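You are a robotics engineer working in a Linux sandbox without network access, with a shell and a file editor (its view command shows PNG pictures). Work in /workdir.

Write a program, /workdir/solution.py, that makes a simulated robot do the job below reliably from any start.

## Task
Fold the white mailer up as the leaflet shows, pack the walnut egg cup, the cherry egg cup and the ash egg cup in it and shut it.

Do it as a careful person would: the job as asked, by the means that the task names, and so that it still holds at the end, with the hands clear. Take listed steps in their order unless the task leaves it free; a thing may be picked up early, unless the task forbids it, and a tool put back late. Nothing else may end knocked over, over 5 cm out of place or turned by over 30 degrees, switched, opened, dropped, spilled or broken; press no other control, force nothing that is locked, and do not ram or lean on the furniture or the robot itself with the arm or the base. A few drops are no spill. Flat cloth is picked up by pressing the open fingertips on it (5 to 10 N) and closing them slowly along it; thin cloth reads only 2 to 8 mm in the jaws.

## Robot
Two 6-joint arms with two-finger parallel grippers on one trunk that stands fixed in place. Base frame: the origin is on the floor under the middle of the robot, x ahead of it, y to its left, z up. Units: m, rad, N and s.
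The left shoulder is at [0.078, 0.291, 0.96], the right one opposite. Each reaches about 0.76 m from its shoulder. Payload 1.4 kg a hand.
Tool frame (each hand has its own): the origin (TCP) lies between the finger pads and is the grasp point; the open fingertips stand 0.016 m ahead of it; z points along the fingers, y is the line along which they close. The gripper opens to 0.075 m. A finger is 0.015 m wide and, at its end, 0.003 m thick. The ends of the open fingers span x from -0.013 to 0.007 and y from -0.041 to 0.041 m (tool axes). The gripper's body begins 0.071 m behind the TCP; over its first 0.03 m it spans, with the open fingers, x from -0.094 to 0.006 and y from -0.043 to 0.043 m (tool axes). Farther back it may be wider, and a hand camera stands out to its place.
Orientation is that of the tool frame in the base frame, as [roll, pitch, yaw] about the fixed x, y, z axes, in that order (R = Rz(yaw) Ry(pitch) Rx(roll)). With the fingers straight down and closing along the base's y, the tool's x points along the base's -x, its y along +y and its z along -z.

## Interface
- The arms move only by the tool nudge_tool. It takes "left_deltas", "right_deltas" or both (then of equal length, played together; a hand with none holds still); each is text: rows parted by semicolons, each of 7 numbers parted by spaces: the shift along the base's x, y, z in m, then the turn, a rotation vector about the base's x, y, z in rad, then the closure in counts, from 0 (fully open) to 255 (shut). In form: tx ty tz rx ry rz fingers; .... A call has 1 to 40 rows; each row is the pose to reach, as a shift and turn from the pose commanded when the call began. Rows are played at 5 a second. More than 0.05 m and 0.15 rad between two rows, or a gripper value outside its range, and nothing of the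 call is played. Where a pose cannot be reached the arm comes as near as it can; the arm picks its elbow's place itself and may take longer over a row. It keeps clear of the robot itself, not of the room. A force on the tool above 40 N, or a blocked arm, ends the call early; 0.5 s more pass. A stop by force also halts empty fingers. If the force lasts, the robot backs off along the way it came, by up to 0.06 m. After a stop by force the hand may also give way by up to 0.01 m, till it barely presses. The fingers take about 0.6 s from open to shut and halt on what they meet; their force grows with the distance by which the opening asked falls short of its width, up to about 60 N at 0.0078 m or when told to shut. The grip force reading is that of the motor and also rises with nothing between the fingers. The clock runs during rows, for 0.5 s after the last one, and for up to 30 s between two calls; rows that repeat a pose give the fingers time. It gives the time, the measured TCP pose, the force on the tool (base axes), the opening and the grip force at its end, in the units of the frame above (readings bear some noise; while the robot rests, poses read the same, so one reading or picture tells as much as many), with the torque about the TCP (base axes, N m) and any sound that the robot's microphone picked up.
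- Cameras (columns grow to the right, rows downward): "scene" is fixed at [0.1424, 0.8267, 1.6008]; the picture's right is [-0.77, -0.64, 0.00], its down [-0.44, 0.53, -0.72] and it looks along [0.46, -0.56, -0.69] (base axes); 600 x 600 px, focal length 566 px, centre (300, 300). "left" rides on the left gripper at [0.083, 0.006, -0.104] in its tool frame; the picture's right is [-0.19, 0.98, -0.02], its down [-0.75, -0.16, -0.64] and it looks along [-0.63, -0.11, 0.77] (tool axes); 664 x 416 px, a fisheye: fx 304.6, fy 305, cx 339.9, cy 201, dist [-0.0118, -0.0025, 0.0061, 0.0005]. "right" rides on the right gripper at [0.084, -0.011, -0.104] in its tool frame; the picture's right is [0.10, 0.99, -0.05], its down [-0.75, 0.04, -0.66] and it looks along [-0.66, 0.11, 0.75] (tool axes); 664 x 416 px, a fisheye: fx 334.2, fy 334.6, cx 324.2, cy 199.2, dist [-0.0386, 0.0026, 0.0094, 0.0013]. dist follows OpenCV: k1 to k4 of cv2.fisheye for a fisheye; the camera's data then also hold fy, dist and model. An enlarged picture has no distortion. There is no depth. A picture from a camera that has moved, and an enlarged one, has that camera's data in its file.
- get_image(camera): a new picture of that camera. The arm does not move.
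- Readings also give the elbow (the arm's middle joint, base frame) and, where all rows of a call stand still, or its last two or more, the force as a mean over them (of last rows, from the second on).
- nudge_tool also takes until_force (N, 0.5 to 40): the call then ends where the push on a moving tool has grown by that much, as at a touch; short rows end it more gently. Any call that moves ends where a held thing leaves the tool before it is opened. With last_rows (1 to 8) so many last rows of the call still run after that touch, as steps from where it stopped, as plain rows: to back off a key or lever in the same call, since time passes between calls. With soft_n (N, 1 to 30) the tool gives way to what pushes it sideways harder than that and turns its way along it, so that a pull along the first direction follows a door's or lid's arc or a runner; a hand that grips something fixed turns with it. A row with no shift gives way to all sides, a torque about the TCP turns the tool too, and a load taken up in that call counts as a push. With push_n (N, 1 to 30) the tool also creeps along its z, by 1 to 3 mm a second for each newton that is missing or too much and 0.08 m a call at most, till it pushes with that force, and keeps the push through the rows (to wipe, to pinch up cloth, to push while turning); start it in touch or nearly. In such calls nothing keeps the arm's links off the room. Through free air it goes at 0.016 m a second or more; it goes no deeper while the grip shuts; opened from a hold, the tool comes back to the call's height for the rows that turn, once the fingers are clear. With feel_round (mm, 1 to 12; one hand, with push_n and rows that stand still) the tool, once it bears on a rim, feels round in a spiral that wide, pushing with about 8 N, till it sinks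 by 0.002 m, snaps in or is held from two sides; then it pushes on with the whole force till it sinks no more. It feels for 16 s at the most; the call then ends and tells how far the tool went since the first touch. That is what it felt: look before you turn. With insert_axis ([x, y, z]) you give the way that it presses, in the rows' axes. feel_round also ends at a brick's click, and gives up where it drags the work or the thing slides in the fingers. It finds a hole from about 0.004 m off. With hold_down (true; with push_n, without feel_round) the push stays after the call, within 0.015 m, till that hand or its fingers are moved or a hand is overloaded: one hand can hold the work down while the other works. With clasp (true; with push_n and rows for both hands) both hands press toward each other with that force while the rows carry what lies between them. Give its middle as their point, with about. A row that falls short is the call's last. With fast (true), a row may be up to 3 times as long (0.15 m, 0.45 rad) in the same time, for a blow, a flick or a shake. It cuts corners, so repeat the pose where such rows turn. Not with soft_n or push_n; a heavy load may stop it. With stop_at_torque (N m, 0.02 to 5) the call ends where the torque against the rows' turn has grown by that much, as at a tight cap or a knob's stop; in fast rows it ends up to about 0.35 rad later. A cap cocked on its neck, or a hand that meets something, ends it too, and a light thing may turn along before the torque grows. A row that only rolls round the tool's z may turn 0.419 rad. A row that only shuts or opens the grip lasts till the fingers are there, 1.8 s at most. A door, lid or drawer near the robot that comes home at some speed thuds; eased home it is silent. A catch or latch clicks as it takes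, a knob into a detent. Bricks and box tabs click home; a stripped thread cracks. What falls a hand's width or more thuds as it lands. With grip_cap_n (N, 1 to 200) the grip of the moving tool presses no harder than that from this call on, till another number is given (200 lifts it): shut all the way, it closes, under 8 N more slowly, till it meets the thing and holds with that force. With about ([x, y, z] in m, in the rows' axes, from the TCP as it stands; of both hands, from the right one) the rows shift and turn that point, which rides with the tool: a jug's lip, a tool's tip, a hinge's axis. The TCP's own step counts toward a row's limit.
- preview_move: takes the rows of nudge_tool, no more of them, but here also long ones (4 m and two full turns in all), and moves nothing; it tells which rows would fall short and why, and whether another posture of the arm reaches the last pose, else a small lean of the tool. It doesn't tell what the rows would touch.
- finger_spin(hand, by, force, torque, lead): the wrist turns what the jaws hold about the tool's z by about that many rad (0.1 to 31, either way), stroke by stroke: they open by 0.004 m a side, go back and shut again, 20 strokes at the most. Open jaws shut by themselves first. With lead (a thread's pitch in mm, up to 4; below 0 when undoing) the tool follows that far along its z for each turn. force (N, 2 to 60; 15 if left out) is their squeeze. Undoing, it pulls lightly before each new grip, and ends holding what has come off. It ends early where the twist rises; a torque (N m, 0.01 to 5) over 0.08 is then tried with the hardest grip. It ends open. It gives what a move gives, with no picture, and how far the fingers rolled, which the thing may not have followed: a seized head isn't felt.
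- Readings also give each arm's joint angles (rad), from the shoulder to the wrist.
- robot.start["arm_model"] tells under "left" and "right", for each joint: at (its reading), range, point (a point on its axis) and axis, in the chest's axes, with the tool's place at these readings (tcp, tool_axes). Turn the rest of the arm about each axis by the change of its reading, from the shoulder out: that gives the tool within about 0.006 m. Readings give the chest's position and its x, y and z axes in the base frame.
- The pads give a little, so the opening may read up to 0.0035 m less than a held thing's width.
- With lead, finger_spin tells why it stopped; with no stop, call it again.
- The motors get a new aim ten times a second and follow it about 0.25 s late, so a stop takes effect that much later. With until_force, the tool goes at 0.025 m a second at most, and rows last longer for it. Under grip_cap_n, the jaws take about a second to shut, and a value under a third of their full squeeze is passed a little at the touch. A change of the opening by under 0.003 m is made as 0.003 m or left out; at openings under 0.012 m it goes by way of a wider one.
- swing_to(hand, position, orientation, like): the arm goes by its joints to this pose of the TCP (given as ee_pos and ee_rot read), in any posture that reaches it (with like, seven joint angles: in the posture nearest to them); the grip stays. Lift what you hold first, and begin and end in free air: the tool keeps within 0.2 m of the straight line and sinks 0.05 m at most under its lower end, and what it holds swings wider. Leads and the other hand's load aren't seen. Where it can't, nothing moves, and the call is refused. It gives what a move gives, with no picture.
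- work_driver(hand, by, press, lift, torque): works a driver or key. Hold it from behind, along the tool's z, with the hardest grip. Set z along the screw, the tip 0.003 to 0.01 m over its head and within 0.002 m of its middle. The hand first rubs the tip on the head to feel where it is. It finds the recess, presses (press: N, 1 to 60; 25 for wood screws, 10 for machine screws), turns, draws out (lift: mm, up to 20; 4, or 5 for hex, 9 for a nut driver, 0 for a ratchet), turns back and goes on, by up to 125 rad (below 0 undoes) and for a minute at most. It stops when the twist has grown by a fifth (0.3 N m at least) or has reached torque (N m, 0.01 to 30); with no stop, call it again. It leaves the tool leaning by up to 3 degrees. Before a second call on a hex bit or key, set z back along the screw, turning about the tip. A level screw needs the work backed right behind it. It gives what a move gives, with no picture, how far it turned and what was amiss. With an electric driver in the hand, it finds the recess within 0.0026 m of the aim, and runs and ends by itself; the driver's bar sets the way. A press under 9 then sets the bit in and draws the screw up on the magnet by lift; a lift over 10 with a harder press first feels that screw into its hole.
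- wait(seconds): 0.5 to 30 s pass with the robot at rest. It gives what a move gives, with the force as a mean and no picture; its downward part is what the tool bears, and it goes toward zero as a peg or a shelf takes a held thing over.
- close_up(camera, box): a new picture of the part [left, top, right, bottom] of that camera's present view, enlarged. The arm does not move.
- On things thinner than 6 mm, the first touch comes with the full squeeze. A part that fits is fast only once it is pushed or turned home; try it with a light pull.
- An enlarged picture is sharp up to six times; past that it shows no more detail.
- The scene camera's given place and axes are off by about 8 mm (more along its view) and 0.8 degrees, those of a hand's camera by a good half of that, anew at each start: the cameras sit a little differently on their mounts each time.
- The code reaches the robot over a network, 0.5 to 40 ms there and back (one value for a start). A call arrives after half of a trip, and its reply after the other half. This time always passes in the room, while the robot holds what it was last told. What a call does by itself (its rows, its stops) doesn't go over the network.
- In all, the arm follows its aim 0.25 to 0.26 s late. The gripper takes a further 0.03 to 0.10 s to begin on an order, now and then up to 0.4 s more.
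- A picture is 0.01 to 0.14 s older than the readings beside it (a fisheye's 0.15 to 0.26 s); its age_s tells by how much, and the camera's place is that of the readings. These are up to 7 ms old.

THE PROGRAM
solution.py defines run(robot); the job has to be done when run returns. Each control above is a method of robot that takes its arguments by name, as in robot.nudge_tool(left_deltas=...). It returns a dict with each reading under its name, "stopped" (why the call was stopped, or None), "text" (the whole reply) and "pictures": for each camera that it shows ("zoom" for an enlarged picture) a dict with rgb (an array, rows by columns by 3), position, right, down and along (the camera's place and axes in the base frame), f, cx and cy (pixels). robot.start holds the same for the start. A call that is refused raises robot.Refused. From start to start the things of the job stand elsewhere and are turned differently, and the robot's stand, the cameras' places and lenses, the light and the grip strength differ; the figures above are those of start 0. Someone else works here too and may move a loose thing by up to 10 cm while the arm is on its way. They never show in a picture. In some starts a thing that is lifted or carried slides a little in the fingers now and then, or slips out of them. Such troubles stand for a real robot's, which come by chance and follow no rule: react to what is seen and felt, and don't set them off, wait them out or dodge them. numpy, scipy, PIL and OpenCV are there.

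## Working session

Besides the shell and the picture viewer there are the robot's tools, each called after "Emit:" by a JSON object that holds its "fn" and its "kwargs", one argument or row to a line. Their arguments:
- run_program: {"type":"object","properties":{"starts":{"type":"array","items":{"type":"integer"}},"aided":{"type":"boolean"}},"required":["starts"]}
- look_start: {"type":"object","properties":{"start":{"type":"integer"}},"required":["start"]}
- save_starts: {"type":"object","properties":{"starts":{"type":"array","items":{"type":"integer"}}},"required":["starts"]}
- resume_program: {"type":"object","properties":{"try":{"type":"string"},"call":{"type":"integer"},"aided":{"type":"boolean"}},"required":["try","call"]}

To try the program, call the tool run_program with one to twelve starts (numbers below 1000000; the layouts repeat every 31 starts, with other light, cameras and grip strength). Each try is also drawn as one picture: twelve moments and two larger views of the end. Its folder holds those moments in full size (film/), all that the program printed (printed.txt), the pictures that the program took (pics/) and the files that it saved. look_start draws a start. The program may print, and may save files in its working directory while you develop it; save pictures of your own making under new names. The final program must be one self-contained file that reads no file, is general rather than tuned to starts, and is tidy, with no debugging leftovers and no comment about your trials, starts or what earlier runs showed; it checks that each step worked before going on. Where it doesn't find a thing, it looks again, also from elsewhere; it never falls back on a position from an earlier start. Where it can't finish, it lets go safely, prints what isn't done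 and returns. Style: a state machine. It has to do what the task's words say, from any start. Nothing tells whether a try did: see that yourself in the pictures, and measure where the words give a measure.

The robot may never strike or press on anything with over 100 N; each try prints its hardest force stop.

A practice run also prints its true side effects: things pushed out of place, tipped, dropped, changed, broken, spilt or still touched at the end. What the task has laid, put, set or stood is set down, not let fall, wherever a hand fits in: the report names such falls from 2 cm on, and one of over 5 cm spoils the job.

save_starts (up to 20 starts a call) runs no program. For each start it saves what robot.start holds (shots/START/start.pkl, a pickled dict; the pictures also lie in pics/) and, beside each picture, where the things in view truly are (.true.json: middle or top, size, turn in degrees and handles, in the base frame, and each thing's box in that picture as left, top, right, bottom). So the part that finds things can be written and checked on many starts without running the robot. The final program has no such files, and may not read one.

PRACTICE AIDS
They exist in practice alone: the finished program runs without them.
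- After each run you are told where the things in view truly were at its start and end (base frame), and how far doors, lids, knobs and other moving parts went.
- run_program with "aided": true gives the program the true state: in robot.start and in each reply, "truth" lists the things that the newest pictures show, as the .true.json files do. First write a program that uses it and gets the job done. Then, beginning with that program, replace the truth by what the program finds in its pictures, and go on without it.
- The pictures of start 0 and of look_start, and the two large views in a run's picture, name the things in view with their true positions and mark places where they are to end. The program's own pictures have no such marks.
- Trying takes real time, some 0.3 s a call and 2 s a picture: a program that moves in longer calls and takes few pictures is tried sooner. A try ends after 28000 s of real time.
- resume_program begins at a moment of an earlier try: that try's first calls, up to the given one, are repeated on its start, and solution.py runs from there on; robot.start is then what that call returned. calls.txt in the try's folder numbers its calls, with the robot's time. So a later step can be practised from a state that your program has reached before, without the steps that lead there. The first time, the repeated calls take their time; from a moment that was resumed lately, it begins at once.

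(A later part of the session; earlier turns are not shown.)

View /workdir/tmp/m.png

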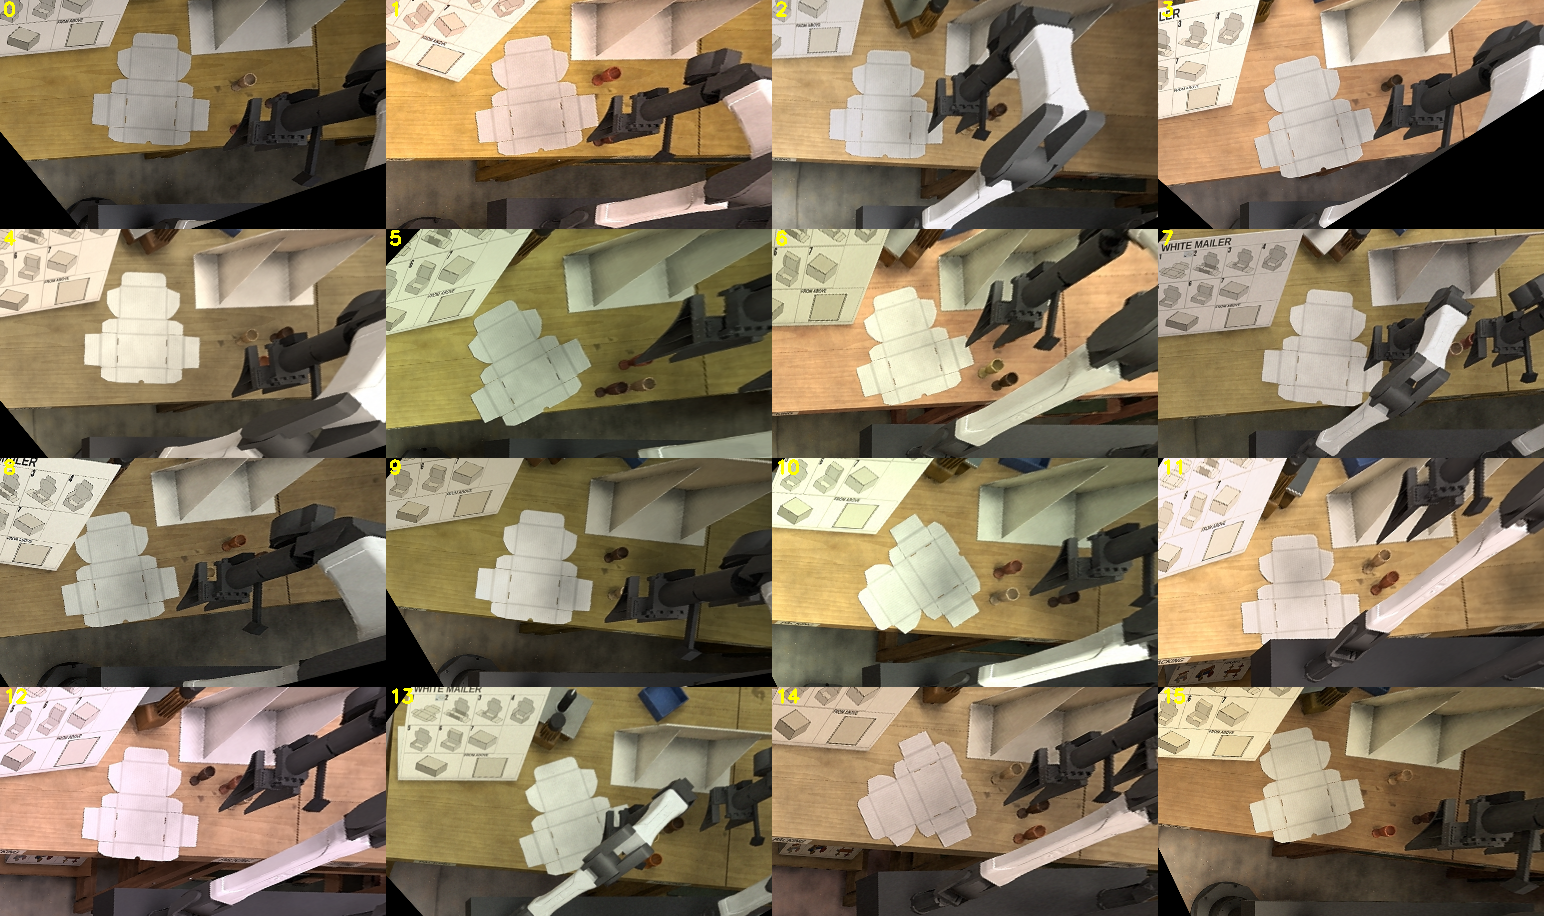

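```bash
cd /workdir && wc -l src/*.py dev/*.py
```

```text
    91 src/10_geom.py
   129 src/20_chain.py
   159 src/30_mailer.py
   234 src/40_view.py
   310 src/50_rig.py
   251 src/60_hands.py
    44 src/70_job.py
   110 src/75_flaps.py
   145 dev/dbg.py
    25 dev/dry.py
    37 dev/e1.py
    24 dev/e2.py
    28 dev/e3.py
    23 dev/e4.py
    31 dev/e5.py
    29 dev/e6.py
   122 dev/exp_base.py
   111 dev/kin.py
    31 dev/lib.py
    33 dev/viz.py
    21 dev/x1.py
    24 dev/x2.py
    30 dev/x3.py
    16 dev/x4.py
    10 dev/x5.py
    19 dev/x6.py
     8 dev/x7.py
     9 dev/x8.py
  2104 total
```

```bash
cd /workdir && cat src/10_geom.py src/20_chain.py src/30_mailer.py
```

```text
import copy
import itertools
from collections import namedtuple

import cv2
import numpy as np
from scipy import ndimage
from scipy.optimize import least_squares
from scipy.spatial.transform import Rotation

# ---------------------------------------------------------------- geometry

X, Y, Z = np.eye(3)
SIDES = ("left", "right")
OTHER = {"left": "right", "right": "left"}
SIGN = {"left": -1, "right": 1}


def unit(v):
    v = np.asarray(v, float)
    return v / np.maximum(np.linalg.norm(v, axis=-1, keepdims=True), 1e-12)


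def rotvec(v):
    angle = np.sqrt(v[0] ** 2 + v[1] ** 2 + v[2] ** 2)
    if angle < 1e-12:
        return np.eye(3)
    x, y, z = np.asarray(v) / angle
    k = np.array([[0, -z, y], [z, 0, -x], [-y, x, 0]])
    return np.eye(3) + np.sin(angle) * k + (1 - np.cos(angle)) * k @ k


def turn(axis, degrees):
    return rotvec(np.asarray(axis, float) * np.radians(degrees))


def logrot(r):
    v = np.array([r[2, 1] - r[1, 2], r[0, 2] - r[2, 0], r[1, 0] - r[0, 1]]) / 2
    sine, cosine = np.sqrt(v @ v), (r[0, 0] + r[1, 1] + r[2, 2] - 1) / 2
    if cosine < -0.95:
        return Rotation.from_matrix(r).as_rotvec()
    return v * np.arctan2(sine, cosine) / sine if sine > 1e-12 else v


def pose(p=(0, 0, 0), r=np.eye(3)):
    t = np.eye(4)
    t[:3, :3], t[:3, 3] = r, p
    return t


def invert(t):
    return pose(-t[:3, 3] @ t[:3, :3], t[:3, :3].T)


def apply(t, points):
    return np.asarray(points, float) @ t[:3, :3].T + t[:3, 3]


def about(point, r):
    return pose(point - r @ point, r)


def twist(point, step):
    return shifted(about(point, rotvec(step[3:])), step[:3])


def lever(r, centre, point):
    """How a twist about centre, given in the axes r, moves a frame at point."""
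    return np.block([[r, np.cross(r.T, point - centre).T], [np.zeros((3, 3)), r]])


def difference(a, b):
    """Shift and rotation vector that lead from pose b to pose a."""
    return np.r_[a[:3, 3] - b[:3, 3], logrot(a[:3, :3] @ b[:3, :3].T)]


def moved(t, step):
    return pose(t[:3, 3] + step[:3], rotvec(step[3:]) @ t[:3, :3])


def shifted(t, shift):
    return pose(t[:3, 3] + shift, t[:3, :3])


def axes(z, x):
    """Tool axes with the fingers along z and the camera on the side of x."""
    z = unit(z)
    y = unit(np.cross(z, x))
    return np.column_stack([np.cross(y, z), y, z])


# ---------------------------------------------------------------- the arms' build

TIP, WRIST = np.array([0, 0, 16.0]), np.array([-44.5, 0, -166])
OPEN = 75.0
FINGER = 10.5


def finger_skin():
    """Points on the outside of the shut fingers (tool frame)."""
    z = np.arange(-70, 16.1, 2)
    slant = np.interp(z, [-53, -47, -40, -30, 16], [-94, -70, -55, -45, -6])
    half = np.interp(z, [-57, -35, -12, 16], [26, 17, 7, 1.8])
    return np.vstack([np.column_stack([6 + k * (slant - 6), s * half, z]) for k in (0, 0.33, 0.67, 1) for s in (-1, 1)])


FINGER_SKIN = finger_skin()


def hand_balls(gap):
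    """Balls (x, y, z, radius; tool frame) that cover a hand whose jaws stand gap apart."""
    balls = [(-44.5, 0, z, 32) for z in (-110, -135, -160, -185)]
    balls += [(x, y, -83, 14) for x in (-84, -57, -30, -4) for y in (-32, 0, 32)]
    balls += [(-84, 0, -102, 16), (85, 0, -120, 20)] + [(x, 0, -122, 11) for x in (0, 20, 40, 60)]
    for x, z, r in ((4, 14, 2), (-5, 14, 2), (4, 8, 2), (-10, 8, 2), (3, 2, 3), (-14, 2, 3), (3, -4, 3), (-19, -4, 3),
                    (2, -12, 4), (-11, -12, 4), (-24, -12, 4), (0, -24, 6.5), (-16, -24, 6.5), (-31, -24, 6.5),
                    (-3, -40, 10), (-22, -40, 10), (-42, -40, 10),
                    (-6, -60, 13), (-32, -60, 13), (-58, -58, 13), (-82, -63, 13)):
        balls += [(x, s * (gap / 2 + r - 0.5), z, r) for s in (-1, 1)]
    return np.array(balls, float)


def ball_gap(a, b):
    square = (a[:, :3] ** 2).sum(1)[:, None] + (b[:, :3] ** 2).sum(1) - 2 * a[:, :3] @ b[:, :3].T
    return float((np.sqrt(np.maximum(square, 0)) - a[:, None, 3] - b[:, 3]).min(initial=999))


class Chain:
    """One arm's kinematics in the base frame."""
    JOINTS = [0, 1, 3, 4, 5, 6]

    def __init__(self, start, side):
        model = start["arm_model"][side]
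        chest = pose(np.array(start["chest position"]) * 1000, np.array(start["chest axes"]).T)
        self.at = np.array(model["at"])[self.JOINTS]
        self.limits = np.array(model["range"])[self.JOINTS]
        self.points = apply(chest, np.array(model["point"])[self.JOINTS] * 1000)
        self.axes = unit(np.array(model["axis"])[self.JOINTS] @ chest[:3, :3].T)
        tool = Rotation.from_matrix(chest[:3, :3] @ np.array(model["tool_axes"]).T).as_matrix()
        self.tool = pose(apply(chest, np.array(model["tcp"]) * 1000), tool)

    def adjusted(self, errors):
        """This chain with its errors: rows of lasting and passing joint offsets, then a twist for each link."""
        chain = copy.deepcopy(self)
        chain.at = self.at - errors[0] - errors[1]
        bent = np.eye(4)
        for i in range(6):
            bent = bent @ twist(self.points[i], errors[2 + i])
            chain.points[i], chain.axes[i] = apply(bent, self.points[i]), bent[:3, :3] @ self.axes[i]
        chain.tool = bent @ twist(self.tool[:3, 3], errors[8]) @ self.tool
        return chain

    def sensitivity(self, q):
        """How each of those errors moves the tool."""
        tool, jacobian, points = self.forward(q)
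        blocks, r = [jacobian, jacobian], np.eye(3)
        for i in range(6):
            blocks.append(lever(r, points[i], tool[:3, 3]))
            r = r @ rotvec(self.axes[i] * (q[i] - self.at[i]))
        return np.hstack(blocks + [lever(r, tool[:3, 3], tool[:3, 3])])

    def forward(self, q):
        """The tool's pose, the Jacobian and a point on each joint's axis."""
        r, p = np.eye(3), np.zeros(3)
        points, lines = np.empty((6, 3)), np.empty((6, 3))
        for i in range(6):
            points[i], lines[i] = r @ self.points[i] + p, r @ self.axes[i]
            r = r @ rotvec(self.axes[i] * (q[i] - self.at[i]))
            p = points[i] - r @ self.points[i]
        tool = pose(p, r) @ self.tool
        arm = tool[:3, 3] - points
        swing = lines[:, [1, 2, 0]] * arm[:, [2, 0, 1]] - lines[:, [2, 0, 1]] * arm[:, [1, 2, 0]]
        return tool, np.vstack([swing.T, lines.T]), points

    def guess(self, goal):
        """Rough joint angles for a tool pose, in closed form."""
        wrist, fingers = apply(goal, WRIST) - self.points[0], goal[:3, 2]
        radial = unit(wrist * [1, 1, 0])
        across = np.cross(Z, radial)
        link = unit(fingers - (fingers @ across) * across)
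        shoulder = self.points[1] - self.points[0]
        reach = wrist - 74 * link - np.hypot(*shoulder[:2]) * radial - shoulder[2] * Z
        upper, lower, far = *np.linalg.norm(np.diff(self.points[1:4], axis=0), axis=1), np.linalg.norm(reach)
        lift = np.arctan2(reach @ radial, reach[2]) - np.arccos(min((upper ** 2 + far ** 2 - lower ** 2) / (2 * upper * far), 1))
        elbow = 0.24 + np.arccos(np.clip((far ** 2 - upper ** 2 - lower ** 2) / (2 * upper * lower), -1, 1))
        pitch = np.arctan2(link @ radial, link[2]) % (2 * np.pi) - lift - elbow
        under, sign = np.cross(across, link), np.sign(self.axes[0, 2])
        return np.array([sign * np.arctan2(radial[1], radial[0]), lift, elbow, pitch, np.arccos(sign * fingers @ across),
                         -sign * np.arctan2(goal[:3, 1] @ under, goal[:3, 0] @ under)])

    def inverse(self, goal, q, margin=0.0):
        """Joint angles near q for a tool pose, and by how much they miss it."""
        weight = np.array([1, 1, 1, 200, 200, 200])
        for _ in range(30):
            tool, jacobian, _ = self.forward(q)
            error = difference(goal, tool) * weight
            if error @ error < 0.003:
                break
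            jacobian = jacobian * weight[:, None]
            step = np.linalg.solve(jacobian.T @ jacobian + 50 * np.eye(6), jacobian.T @ error)
            step *= min(1, 0.4 / np.abs(step).max())
            before, q = q, np.clip(q + step, self.limits[:, 0] + margin, self.limits[:, 1] - margin)
            if np.abs(q - before).max() < 1e-5:
                break
        return q, float(np.sqrt(error @ error))

    def balls(self, q, gap):
        """Balls that cover the hand and the arm."""
        tool, jacobian, p = self.forward(q)
        hand = hand_balls(gap)
        hand[:, :3] = apply(tool, hand[:, :3])
        wrist = apply(tool, WRIST)
        out = unit(p[4] - wrist)
        bend = p[2] + 60 * rotvec(-1.33 * jacobian[3:, 2]) @ unit(p[3] - p[2])
        rest = [[*(p[1] + s * (p[2] - p[1])), 42] for s in np.linspace(0.2, 1, 6)]
        rest += [[*(bend + s * (p[3] - bend)), 37] for s in np.linspace(0, 0.86, 7)]
        rest += [[*p[3], 43], [*(wrist + 66 * out), 41], [*((wrist + p[3]) / 2 + 45 * out), 36]]
        return np.vstack([hand, rest])


# ---------------------------------------------------------------- the mailer's cut
# Mailer frame: origin on the table under the floor's middle, x to the right, y toward the lid, z up.

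CARD = 1.5
HALF_WIDTH, HALF_DEPTH, WALL = 90.7, 58.6, 53.5


def arc(centre, radius, start, end):
    return [(centre[0] + radius * np.cos(a), centre[1] + radius * np.sin(a))
            for a in np.radians(np.linspace(start, end, 5))]


def mirrored(half):
    return half + [(-x, y) for x, y in half[::-1]]


class Panel:
    """A stiff piece of the blank, hinged on its parent at a crease through `at`; `out` points away from it."""

    def __init__(self, parent, at, out, outline):
        self.parent = parent
        self.at, self.out = np.array([*at, CARD / 2]), np.array([*out, 0.0])
        self.axis = np.cross(self.out, Z)
        self.outline = np.array(outline, float)


def cut_panels():
    w, d, top = HALF_WIDTH, HALF_DEPTH, HALF_DEPTH + WALL
    notch = arc((0, -112.6), 10.8, 0, 80)
    panels = {
        "floor": Panel(None, (0, 0), (1, 0), mirrored([(w, -d), (w, d)])),
        "front": Panel("floor", (0, -d), (0, -1), mirrored([(88.4, -d), (88.4, -112.6)] + notch)),
        "back": Panel("floor", (0, d), (0, 1), mirrored([(88.4, d), (88.4, top)])),
        "lid": Panel("back", (0, top), (0, 1), mirrored([(82.4, top), (82.4, 225.8)])),
        "tuck": Panel("lid", (0, 225.8), (0, 1), mirrored([(79, 225.8)] + arc((57, 253), 22, 0, 90))),
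    }
    ear = np.array([(88.4, 60.7), (139, 60.7), (143, 64.7), (143, 94.8), (118, 108.6), (88.4, 111)])
    inner = [(149.5, 56.2), (202.3, 53.3), (202.3, -53.3), (149.5, -56.2)]
    wing = [(82.4, 114), (92.5, 116.5), (103.6, 124.2), (110.4, 131.7), (128.6, 162.3), (128.6, 206), (82.4, 222)]
    for side, s in SIGN.items():
        for name, parent, at, outline in (
                ("front ear", "front", (88.4, -85), ear * (1, -1)),
                ("back ear", "back", (88.4, 85), ear),
                ("outer", "floor", (w, 0), [(w, -59), (144.9, -59), (144.9, 59), (w, 59)]),
                ("top", side + " outer", (144.9, 0), [(144.9, -56), (149.5, -56), (149.5, 56), (144.9, 56)]),
                ("inner", side + " top", (149.5, 0), inner),
                ("wing", "lid", (82.4, 170), wing)):
            panels[f"{side} {name}"] = Panel(parent, (s * at[0], at[1]), (s, 0), np.array(outline) * (s, 1))
    return panels


PANELS = cut_panels()
NAMES = list(PANELS)
SLOTS = [np.array([(84.5, 18.5), (88, 18.5), (88, 43.2), (84.5, 43.2)]) * (a, b) for a in (-1, 1) for b in (-1, 1)]
MAP_SCALE, MAP_ORIGIN, MAP_SIZE = 4, np.array([220, 130]), 1760


def panel_map():
    """The flat blank as a picture of panel numbers (-1: no card)."""
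    picture = np.full((MAP_SIZE, MAP_SIZE), -1, np.int16)
    for number, outline in [*enumerate(p.outline for p in PANELS.values()), *((-1, slot) for slot in SLOTS)]:
        cv2.fillPoly(picture, [np.round((outline + MAP_ORIGIN) * MAP_SCALE).astype(np.int32)], number)
    return picture


PANEL_MAP = panel_map()
PANEL_DISTANCE = np.array([ndimage.distance_transform_edt(PANEL_MAP[::MAP_SCALE, ::MAP_SCALE] != number)
                           for number in range(len(NAMES))], np.float32)


def panel_at(points):
    cell = np.clip((points[..., :2] + MAP_ORIGIN) * MAP_SCALE + 0.5, 0, MAP_SIZE - 1).astype(int)
    return PANEL_MAP[cell[..., 1], cell[..., 0]]


def edge_samples():
    """Points along all outlines: panel number, place, outward normal, and whether the card is cut there."""
    rows = []
    for number, outline in [*enumerate(p.outline for p in PANELS.values()), *((0, slot) for slot in SLOTS)]:
        for a, b in zip(outline, np.roll(outline, -1, 0)):
            count = int(np.linalg.norm(b - a) / 3.4)
            out = unit([b[1] - a[1], a[0] - b[0]])
            out *= -1 if panel_at((a + b) / 2 + 0.7 * out) == number else 1
            rows += [(number, *(a + (b - a) * (k + 0.5) / count), CARD / 2, *out, 0) for k in range(count)]
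    rows = np.array(rows)
    return rows[:, 0].astype(int), rows[:, 1:4], rows[:, 4:], panel_at(rows[:, 1:4] + 0.7 * rows[:, 4:]) < 0


EDGE_PANEL, EDGE_POINT, EDGE_OUT, EDGE_CUT = edge_samples()


def carried_by(hinge):
    """Which panels move with a crease."""
    def hangs(name):
        return name is not None and (name == hinge or hangs(PANELS[name].parent))
    return np.array([hangs(name) for name in NAMES])


CARRIED = {name: carried_by(name) for name in NAMES}


def place(placed, panel, points):
    return np.einsum("nij,nj->ni", placed[panel, :3, :3], points) + placed[panel, :3, 3]


class Mailer:
    """Where the mailer lies and how far each crease is folded (degrees)."""

    def __init__(self, frame, angles=None):
        self.frame, self.placed = frame, None
        self.angles = dict.fromkeys(NAMES[1:], 0.0) | (angles or {})

    def folded(self, angles):
        return Mailer(self.frame, self.angles | angles)

    def rolled(self, side, degrees):
        """The mailer with one side lifted off the table."""
        return Mailer(self.frame @ about(-100.0 * SIGN[side] * X, turn(Y, -SIGN[side] * degrees)), self.angles)

    def yaw(self):
        return np.degrees(np.arctan2(self.frame[1, 0], self.frame[0, 0]))

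    def placements(self):
        """For each panel, the transform from the flat blank into the base frame."""
        if self.placed is None:
            placed = {"floor": self.frame}
            for name in NAMES[1:]:
                panel = PANELS[name]
                placed[name] = placed[panel.parent] @ about(panel.at, turn(panel.axis, self.angles[name]))
            self.placed = np.array(list(placed.values()))
        return self.placed

    def placement(self, name):
        return self.placements()[NAMES.index(name)]

    def gap(self, balls, touching=()):
        """How far balls stay from the card; the fingers may meet the floor and the panels named."""
        placed = self.placements()
        local = (balls[:, :3] - placed[:, None, :3, 3]) @ placed[:, :3, :3]
        cell = np.clip(local[..., :2] + MAP_ORIGIN, 0, len(PANEL_DISTANCE[0]) - 1)
        column, row = np.round(cell).astype(int).transpose(2, 0, 1)
        beside = PANEL_DISTANCE[np.arange(len(NAMES))[:, None], row, column] + np.abs(local[..., :2] + MAP_ORIGIN - cell).max(-1)
        allowed = np.array([name in touching or self.lies(name) for name in NAMES])[:, None] & (balls[:, 3] < FINGER)
        return float(np.where(allowed, 999, np.hypot(beside, local[..., 2]) - balls[:, 3] - 1).min())

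    def lies(self, name):
        return name == "floor" or self.angles[name] < 8 and self.lies(PANELS[name].parent)


def cast(placed, eye, rays):
    """Distance along each ray to each panel (inf where it misses)."""
    turns, origins = placed[:, :3, :3], placed[:, :3, 3]
    start = np.einsum("pij,pi->pj", turns, eye - origins)[:, None]
    way = rays @ turns
    reach = (CARD / 2 - start[..., 2]) / np.where(np.abs(way[..., 2]) < 1e-6, 1e-6, way[..., 2])
    hit = panel_at(start + reach[..., None] * way) == np.arange(len(placed))[:, None]
    return np.where(hit & (reach > 0), reach, np.inf)
```

```bash
cd /workdir && cat src/40_view.py
```

```text
# ---------------------------------------------------------------- pictures

class View:
    """A picture with its camera (axes: right, down, along) and the balls that may hide things from it."""

    def __init__(self, picture):
        self.rgb = np.asarray(picture["rgb"], np.float32)
        self.pale = cv2.GaussianBlur(0.7 * self.rgb[..., 2] + 0.3 * self.rgb[..., 1], (0, 0), 0.6)
        turned = Rotation.from_matrix(np.column_stack([picture[k] for k in ("right", "down", "along")])).as_matrix()
        self.given = pose(np.array(picture["position"]) * 1000, turned)
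        self.camera = self.given
        self.focal = np.array([picture["f"], picture.get("fy") or picture["f"]])
        self.centre = np.array([picture["cx"], picture["cy"]]) - 0.5
        self.lens = picture["dist"] if picture.get("model") == "fisheye" else None
        self.balls = np.zeros((0, 4))

    def put(self, camera, balls):
        self.camera = camera
        self.balls = balls[np.linalg.norm(balls[:, :3] - camera[:3, 3], axis=1) > 60] + [0, 0, 0, 5]

    def bend(self, angle):
        return angle * (1 + sum(k * angle ** (2 * i + 2) for i, k in enumerate(self.lens)))

    def project(self, points):
        d = apply(invert(self.camera), points)
        if self.lens is None:
            return self.centre + self.focal * d[..., :2] / np.maximum(d[..., 2:], 1)
        off = np.maximum(np.linalg.norm(d[..., :2], axis=-1, keepdims=True), 1e-9)
        return self.centre + self.focal * d[..., :2] / off * self.bend(np.minimum(np.arctan2(off, d[..., 2:]), 1.4))

    def rays(self, pixels):
        d = (np.asarray(pixels, float) - self.centre) / self.focal
        off = np.maximum(np.linalg.norm(d, axis=-1, keepdims=True), 1e-9)
        angle = np.arctan(off)
        if self.lens is not None:
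            angle = off
            for _ in range(6):
                angle = angle + 0.8 * (off - self.bend(np.minimum(angle, 1.4)))
        return np.concatenate([d / off * np.sin(angle), np.cos(angle)], -1) @ self.camera[:3, :3].T

    def sample(self, picture, pixels):
        if not pixels.size:
            return np.zeros(pixels.shape[:-1] + picture.shape[2:])
        flat = pixels.reshape(-1, pixels.shape[-2], 2).astype(np.float32)
        values = cv2.remap(picture, flat[..., 0], flat[..., 1], cv2.INTER_LINEAR, borderMode=cv2.BORDER_REPLICATE)
        return values.reshape(pixels.shape[:-1] + picture.shape[2:])

    def shows(self, points):
        """Which points lie in the picture and not behind an arm."""
        pixels = self.project(points)
        inside = ((pixels > 3) & (pixels < np.array(self.rgb.shape[1::-1]) - 4)).all(-1)
        if self.lens is not None:
            inside &= np.linalg.norm(pixels - self.centre, axis=-1) < 0.47 * self.rgb.shape[1]
        sight, balls = points - self.camera[:3, 3], self.balls[:, :3] - self.camera[:3, 3]
        along = unit(sight) @ balls.T
        hidden = ((balls ** 2).sum(1) - along ** 2 < self.balls[:, 3] ** 2) & (along > 0)
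        return inside & ~(hidden & (along < np.linalg.norm(sight, axis=-1)[..., None] + 5)).any(-1)


def find_fingertip(view, point):
    """The pixel of a dark fingertip's end, near where point should show against something pale; or None."""
    x, y = np.round(view.project(point)).astype(int) - 36
    patch = cv2.resize(view.pale[y:y + 80, x:x + 72], None, fx=4, fy=4, interpolation=cv2.INTER_CUBIC)
    dark, pale = np.percentile(patch, [2, 70])
    parts, count = ndimage.label(ndimage.binary_opening(patch < (dark + pale) / 2, iterations=3))
    sizes = [(parts == k).sum() * (parts[-4] == k).any() for k in range(1, count + 1)]
    if pale < 1.6 * dark or not any(sizes):
        return None
    rows, columns = np.nonzero(parts == 1 + np.argmax(sizes))
    end = np.array([columns[rows < rows.min() + 4].mean() + 0.5, rows.min()])
    return end / 4 - 0.5 + (x, y) if rows.min() > 8 else None


class Outline:
    """The mailer's edges that a view should show as a step from white card to something darker."""

    def __init__(self, view, mailer, chosen=None):
        placed, eye = mailer.placements(), view.camera[:3, 3]
        index = np.flatnonzero(np.ones(len(EDGE_PANEL)) if chosen is None else chosen[EDGE_PANEL])
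        panel = EDGE_PANEL[index]
        turns = placed[panel, :3, :3]
        point = place(placed, panel, EDGE_POINT[index])
        out, normal = np.einsum("nij,nj->ni", turns, EDGE_OUT[index]), turns[:, :, 2]
        along = np.cross(normal, out)
        sight, far = unit(point - eye), np.linalg.norm(point - eye, axis=1)
        facing = -(sight * normal).sum(1)
        aside = unit(np.cross(sight, along))
        aside *= np.sign((aside * out).sum(1))[:, None]
        within = cast(placed, eye, unit(point - 1.2 * aside - eye)).min(0)
        beyond = cast(placed, eye, unit(point + 2 * aside - eye)).min(0)
        free = np.isinf(beyond)
        cut_face = EDGE_CUT[index] & ((sight * out).sum(1) < -0.25) & (beyond > far - 3)
        keep = (np.abs(facing) > 0.12) & (np.abs(within - far) < 2 + 1.3 / np.maximum(np.abs(facing), 0.12))
        keep &= (free | cut_face) & view.shows(point)
        self.index, self.panel, self.free, self.aside = index[keep], panel[keep], free[keep], aside[keep]
        rim = np.where(EDGE_CUT[index, None], normal * np.sign(facing)[:, None], aside)
        self.point = (point + rim * CARD / 2)[keep]
        self.pixel = view.project(self.point)
        self.slope = np.stack([view.project(self.point + 0.1 * a) - self.pixel for a in np.eye(3)], -1) * 10
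        run = unit(np.einsum("nij,nj->ni", self.slope, along[keep]))
        across = run[:, ::-1] * (1, -1)
        self.across = across * np.sign((across * np.einsum("nij,nj->ni", self.slope, aside[keep])).sum(1))[:, None]
        self.view = view

    def drops(self, reach):
        """How steeply the picture darkens across each edge, from -reach to reach pixels off it."""
        offsets = np.arange(-reach - 4, reach + 2)
        line = self.view.sample(self.view.pale, self.pixel[:, None] + offsets[:, None] * self.across[:, None])
        return (line[:, 3:-2] - line[:, 5:]) / (ndimage.maximum_filter1d(line, 9, axis=1)[:, 4:-1] + 25)

    def measure(self, reach):
        """For each edge, the distance to the likeliest step in the picture, and that step's clearness (0 to 1)."""
        drop = self.drops(reach + 1)
        offsets = np.arange(-reach, reach + 1)
        peak = (drop[:, 1:-1] >= drop[:, :-2]) & (drop[:, 1:-1] >= drop[:, 2:])
        best = np.argmax(np.minimum(drop[:, 1:-1], 0.25) * peak * np.exp(-(offsets / reach) ** 2), 1)
        a, b, c = (drop[np.arange(len(best)), best + k] for k in range(3))
        fine = np.clip((a - c) / np.minimum(2 * (a - 2 * b + c), -1e-6), -0.5, 0.5)
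        return offsets[best] + fine, np.clip((b - 0.03) / 0.06, 0, 1) * peak[np.arange(len(best)), best]

    def found(self, slack=1.5):
        """How surely each edge is there (0 to 1)."""
        off, clear = self.measure(int(2 * slack))
        return clear * np.exp(-(off / slack) ** 2 / 2)

    def evidence(self, slack=1.5):
        return float((self.found(slack) - np.where(self.free, 0.45, 0.3)).sum())


class Fit:
    """Fits a camera's correction (a twist about pivot) and the crease angles to the edges in one view."""

    def __init__(self, view, mailer, pivot, spread, doubt):
        self.view, self.mailer, self.pivot, self.spread = view, mailer, pivot, spread
        self.first_camera = view.camera
        self.first_angles = np.array(list(mailer.angles.values()))
        self.doubt = doubt
        self.step = np.zeros(6)
        self.cover = np.diag(np.r_[np.zeros(6), np.radians(list(doubt.values())) ** 2])
        self.cover[:6, :6] = spread
        self.prior = np.linalg.inv(self.cover)

    def set_step(self, step):
        self.step = step
        self.view.camera = twist(self.pivot, step) @ self.first_camera

    def refine(self, reaches, chosen=None):
        for reach in reaches:
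            edges = Outline(self.view, self.mailer, chosen)
            off, clear = edges.measure(reach)
            pull = np.einsum("ni,nij->nj", edges.across, edges.slope)
            columns = [-pull, -np.cross(edges.point - self.pivot, pull)]
            for name, placed in zip(NAMES[1:], self.mailer.placements()[1:]):
                arm = np.cross(edges.point - apply(placed, PANELS[name].at), pull)
                columns.append(arm @ placed[:3, :3] @ PANELS[name].axis * CARRIED[name][edges.panel])
            jacobian = np.column_stack(columns)
            state = np.r_[self.step, np.radians(list(self.mailer.angles.values()) - self.first_angles)]
            change = np.zeros(len(state))
            for k in range(5):
                scale = max(0.9, reach / (1.5 + k))
                weight = clear / (1 + ((off - jacobian @ change) / scale) ** 2) ** 2 / (2 * scale ** 2)
                self.cover = np.linalg.inv(jacobian.T @ (jacobian * weight[:, None]) + self.prior)
                change = self.cover @ (jacobian.T @ (weight * off) - self.prior @ state)
            state += change
            self.set_step(state[:6])
            self.mailer = self.mailer.folded(dict(zip(NAMES[1:], self.first_angles + np.degrees(state[6:]))))

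    def guesses(self, chosen):
        """Camera corrections, drawn from the prior, under which the card's outline encloses something pale."""
        edges = Outline(self.view, self.mailer, chosen)
        pick = np.flatnonzero(edges.free)[::max(1, edges.free.sum() // 70)]
        if len(pick) < 10:
            return []
        probes = np.vstack([edges.point[pick] + s * edges.aside[pick] for s in (-9, 9)]) - self.pivot
        smooth = cv2.GaussianBlur(np.log(self.view.pale + 60), (0, 0), 3)
        random, root = np.random.default_rng(0), np.linalg.cholesky(self.spread)

        def best(draws, count):
            steps = draws @ root.T
            points = (probes - steps[:, None, :3]) @ Rotation.from_rotvec(steps[:, 3:]).as_matrix() + self.pivot
            pale = self.view.sample(smooth, self.view.project(points))
            score = np.clip(pale[:, :len(pick)] - pale[:, len(pick):], -0.3, 0.3).mean(1)
            return draws[np.argsort(0.002 * (draws ** 2).sum(1) - score)[:count]]

        draws = best(random.normal(size=(3000, 6)), 40)
        for width, count in ((0.4, 30), (0.2, 20), (0.1, 3)):
            draws = best(np.repeat(draws, 30, 0) + width * random.normal(size=(30 * len(draws), 6)), count)
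        return list(draws @ root.T)

    def find_camera(self, chosen):
        mailer, results = self.mailer, []

        def attempt(step):
            self.mailer = mailer
            self.set_step(step)
            self.refine((18, 12, 7, 4, 3), chosen)
            edges = Outline(self.view, self.mailer, chosen)
            results.append((edges.evidence() - self.step @ self.prior[:6, :6] @ self.step / 2, self.step, self.mailer))
            return edges.evidence() > max(35, 0.4 * len(edges.index))

        if not attempt(np.zeros(6)):
            self.mailer = mailer
            self.set_step(np.zeros(6))
            any(attempt(step) for step in self.guesses(chosen))
        _, step, self.mailer = max(results, key=lambda result: result[0])
        self.set_step(step)

    def scan(self, name, chosen):
        """Tries all likely angles of one crease."""
        middle, doubt = self.first_angles[NAMES.index(name) - 1], self.doubt[name]
        pace = 1.0 if name in ("back", "lid") else 2.0
        angles = np.arange(max(middle - 2.5 * doubt, -60 if name == "lid" else -4), min(middle + 2.5 * doubt, 140), pace)
        scores = [Outline(self.view, self.mailer.folded({name: a}), chosen).evidence(2) - ((a - middle) / doubt) ** 2
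                  for a in angles]
        if scores:
            self.mailer = self.mailer.folded({name: angles[int(np.argmax(scores))]})

    def solve(self):
        open_creases = [name for name in NAMES[1:] if self.doubt[name] > 6]

        def settled():
            return ~np.any([np.zeros(len(NAMES), bool)] + [CARRIED[name] for name in open_creases], 0)

        self.find_camera(settled())
        while open_creases:
            name = open_creases.pop(0)
            self.scan(name, settled() | CARRIED[name])
            self.refine((5, 3), settled())
        self.refine((3, 3))
        edges = Outline(self.view, self.mailer)
        self.found, self.panel = edges.found(), edges.panel
        return edges.evidence() > max(15, 0.15 * len(edges.index))
```

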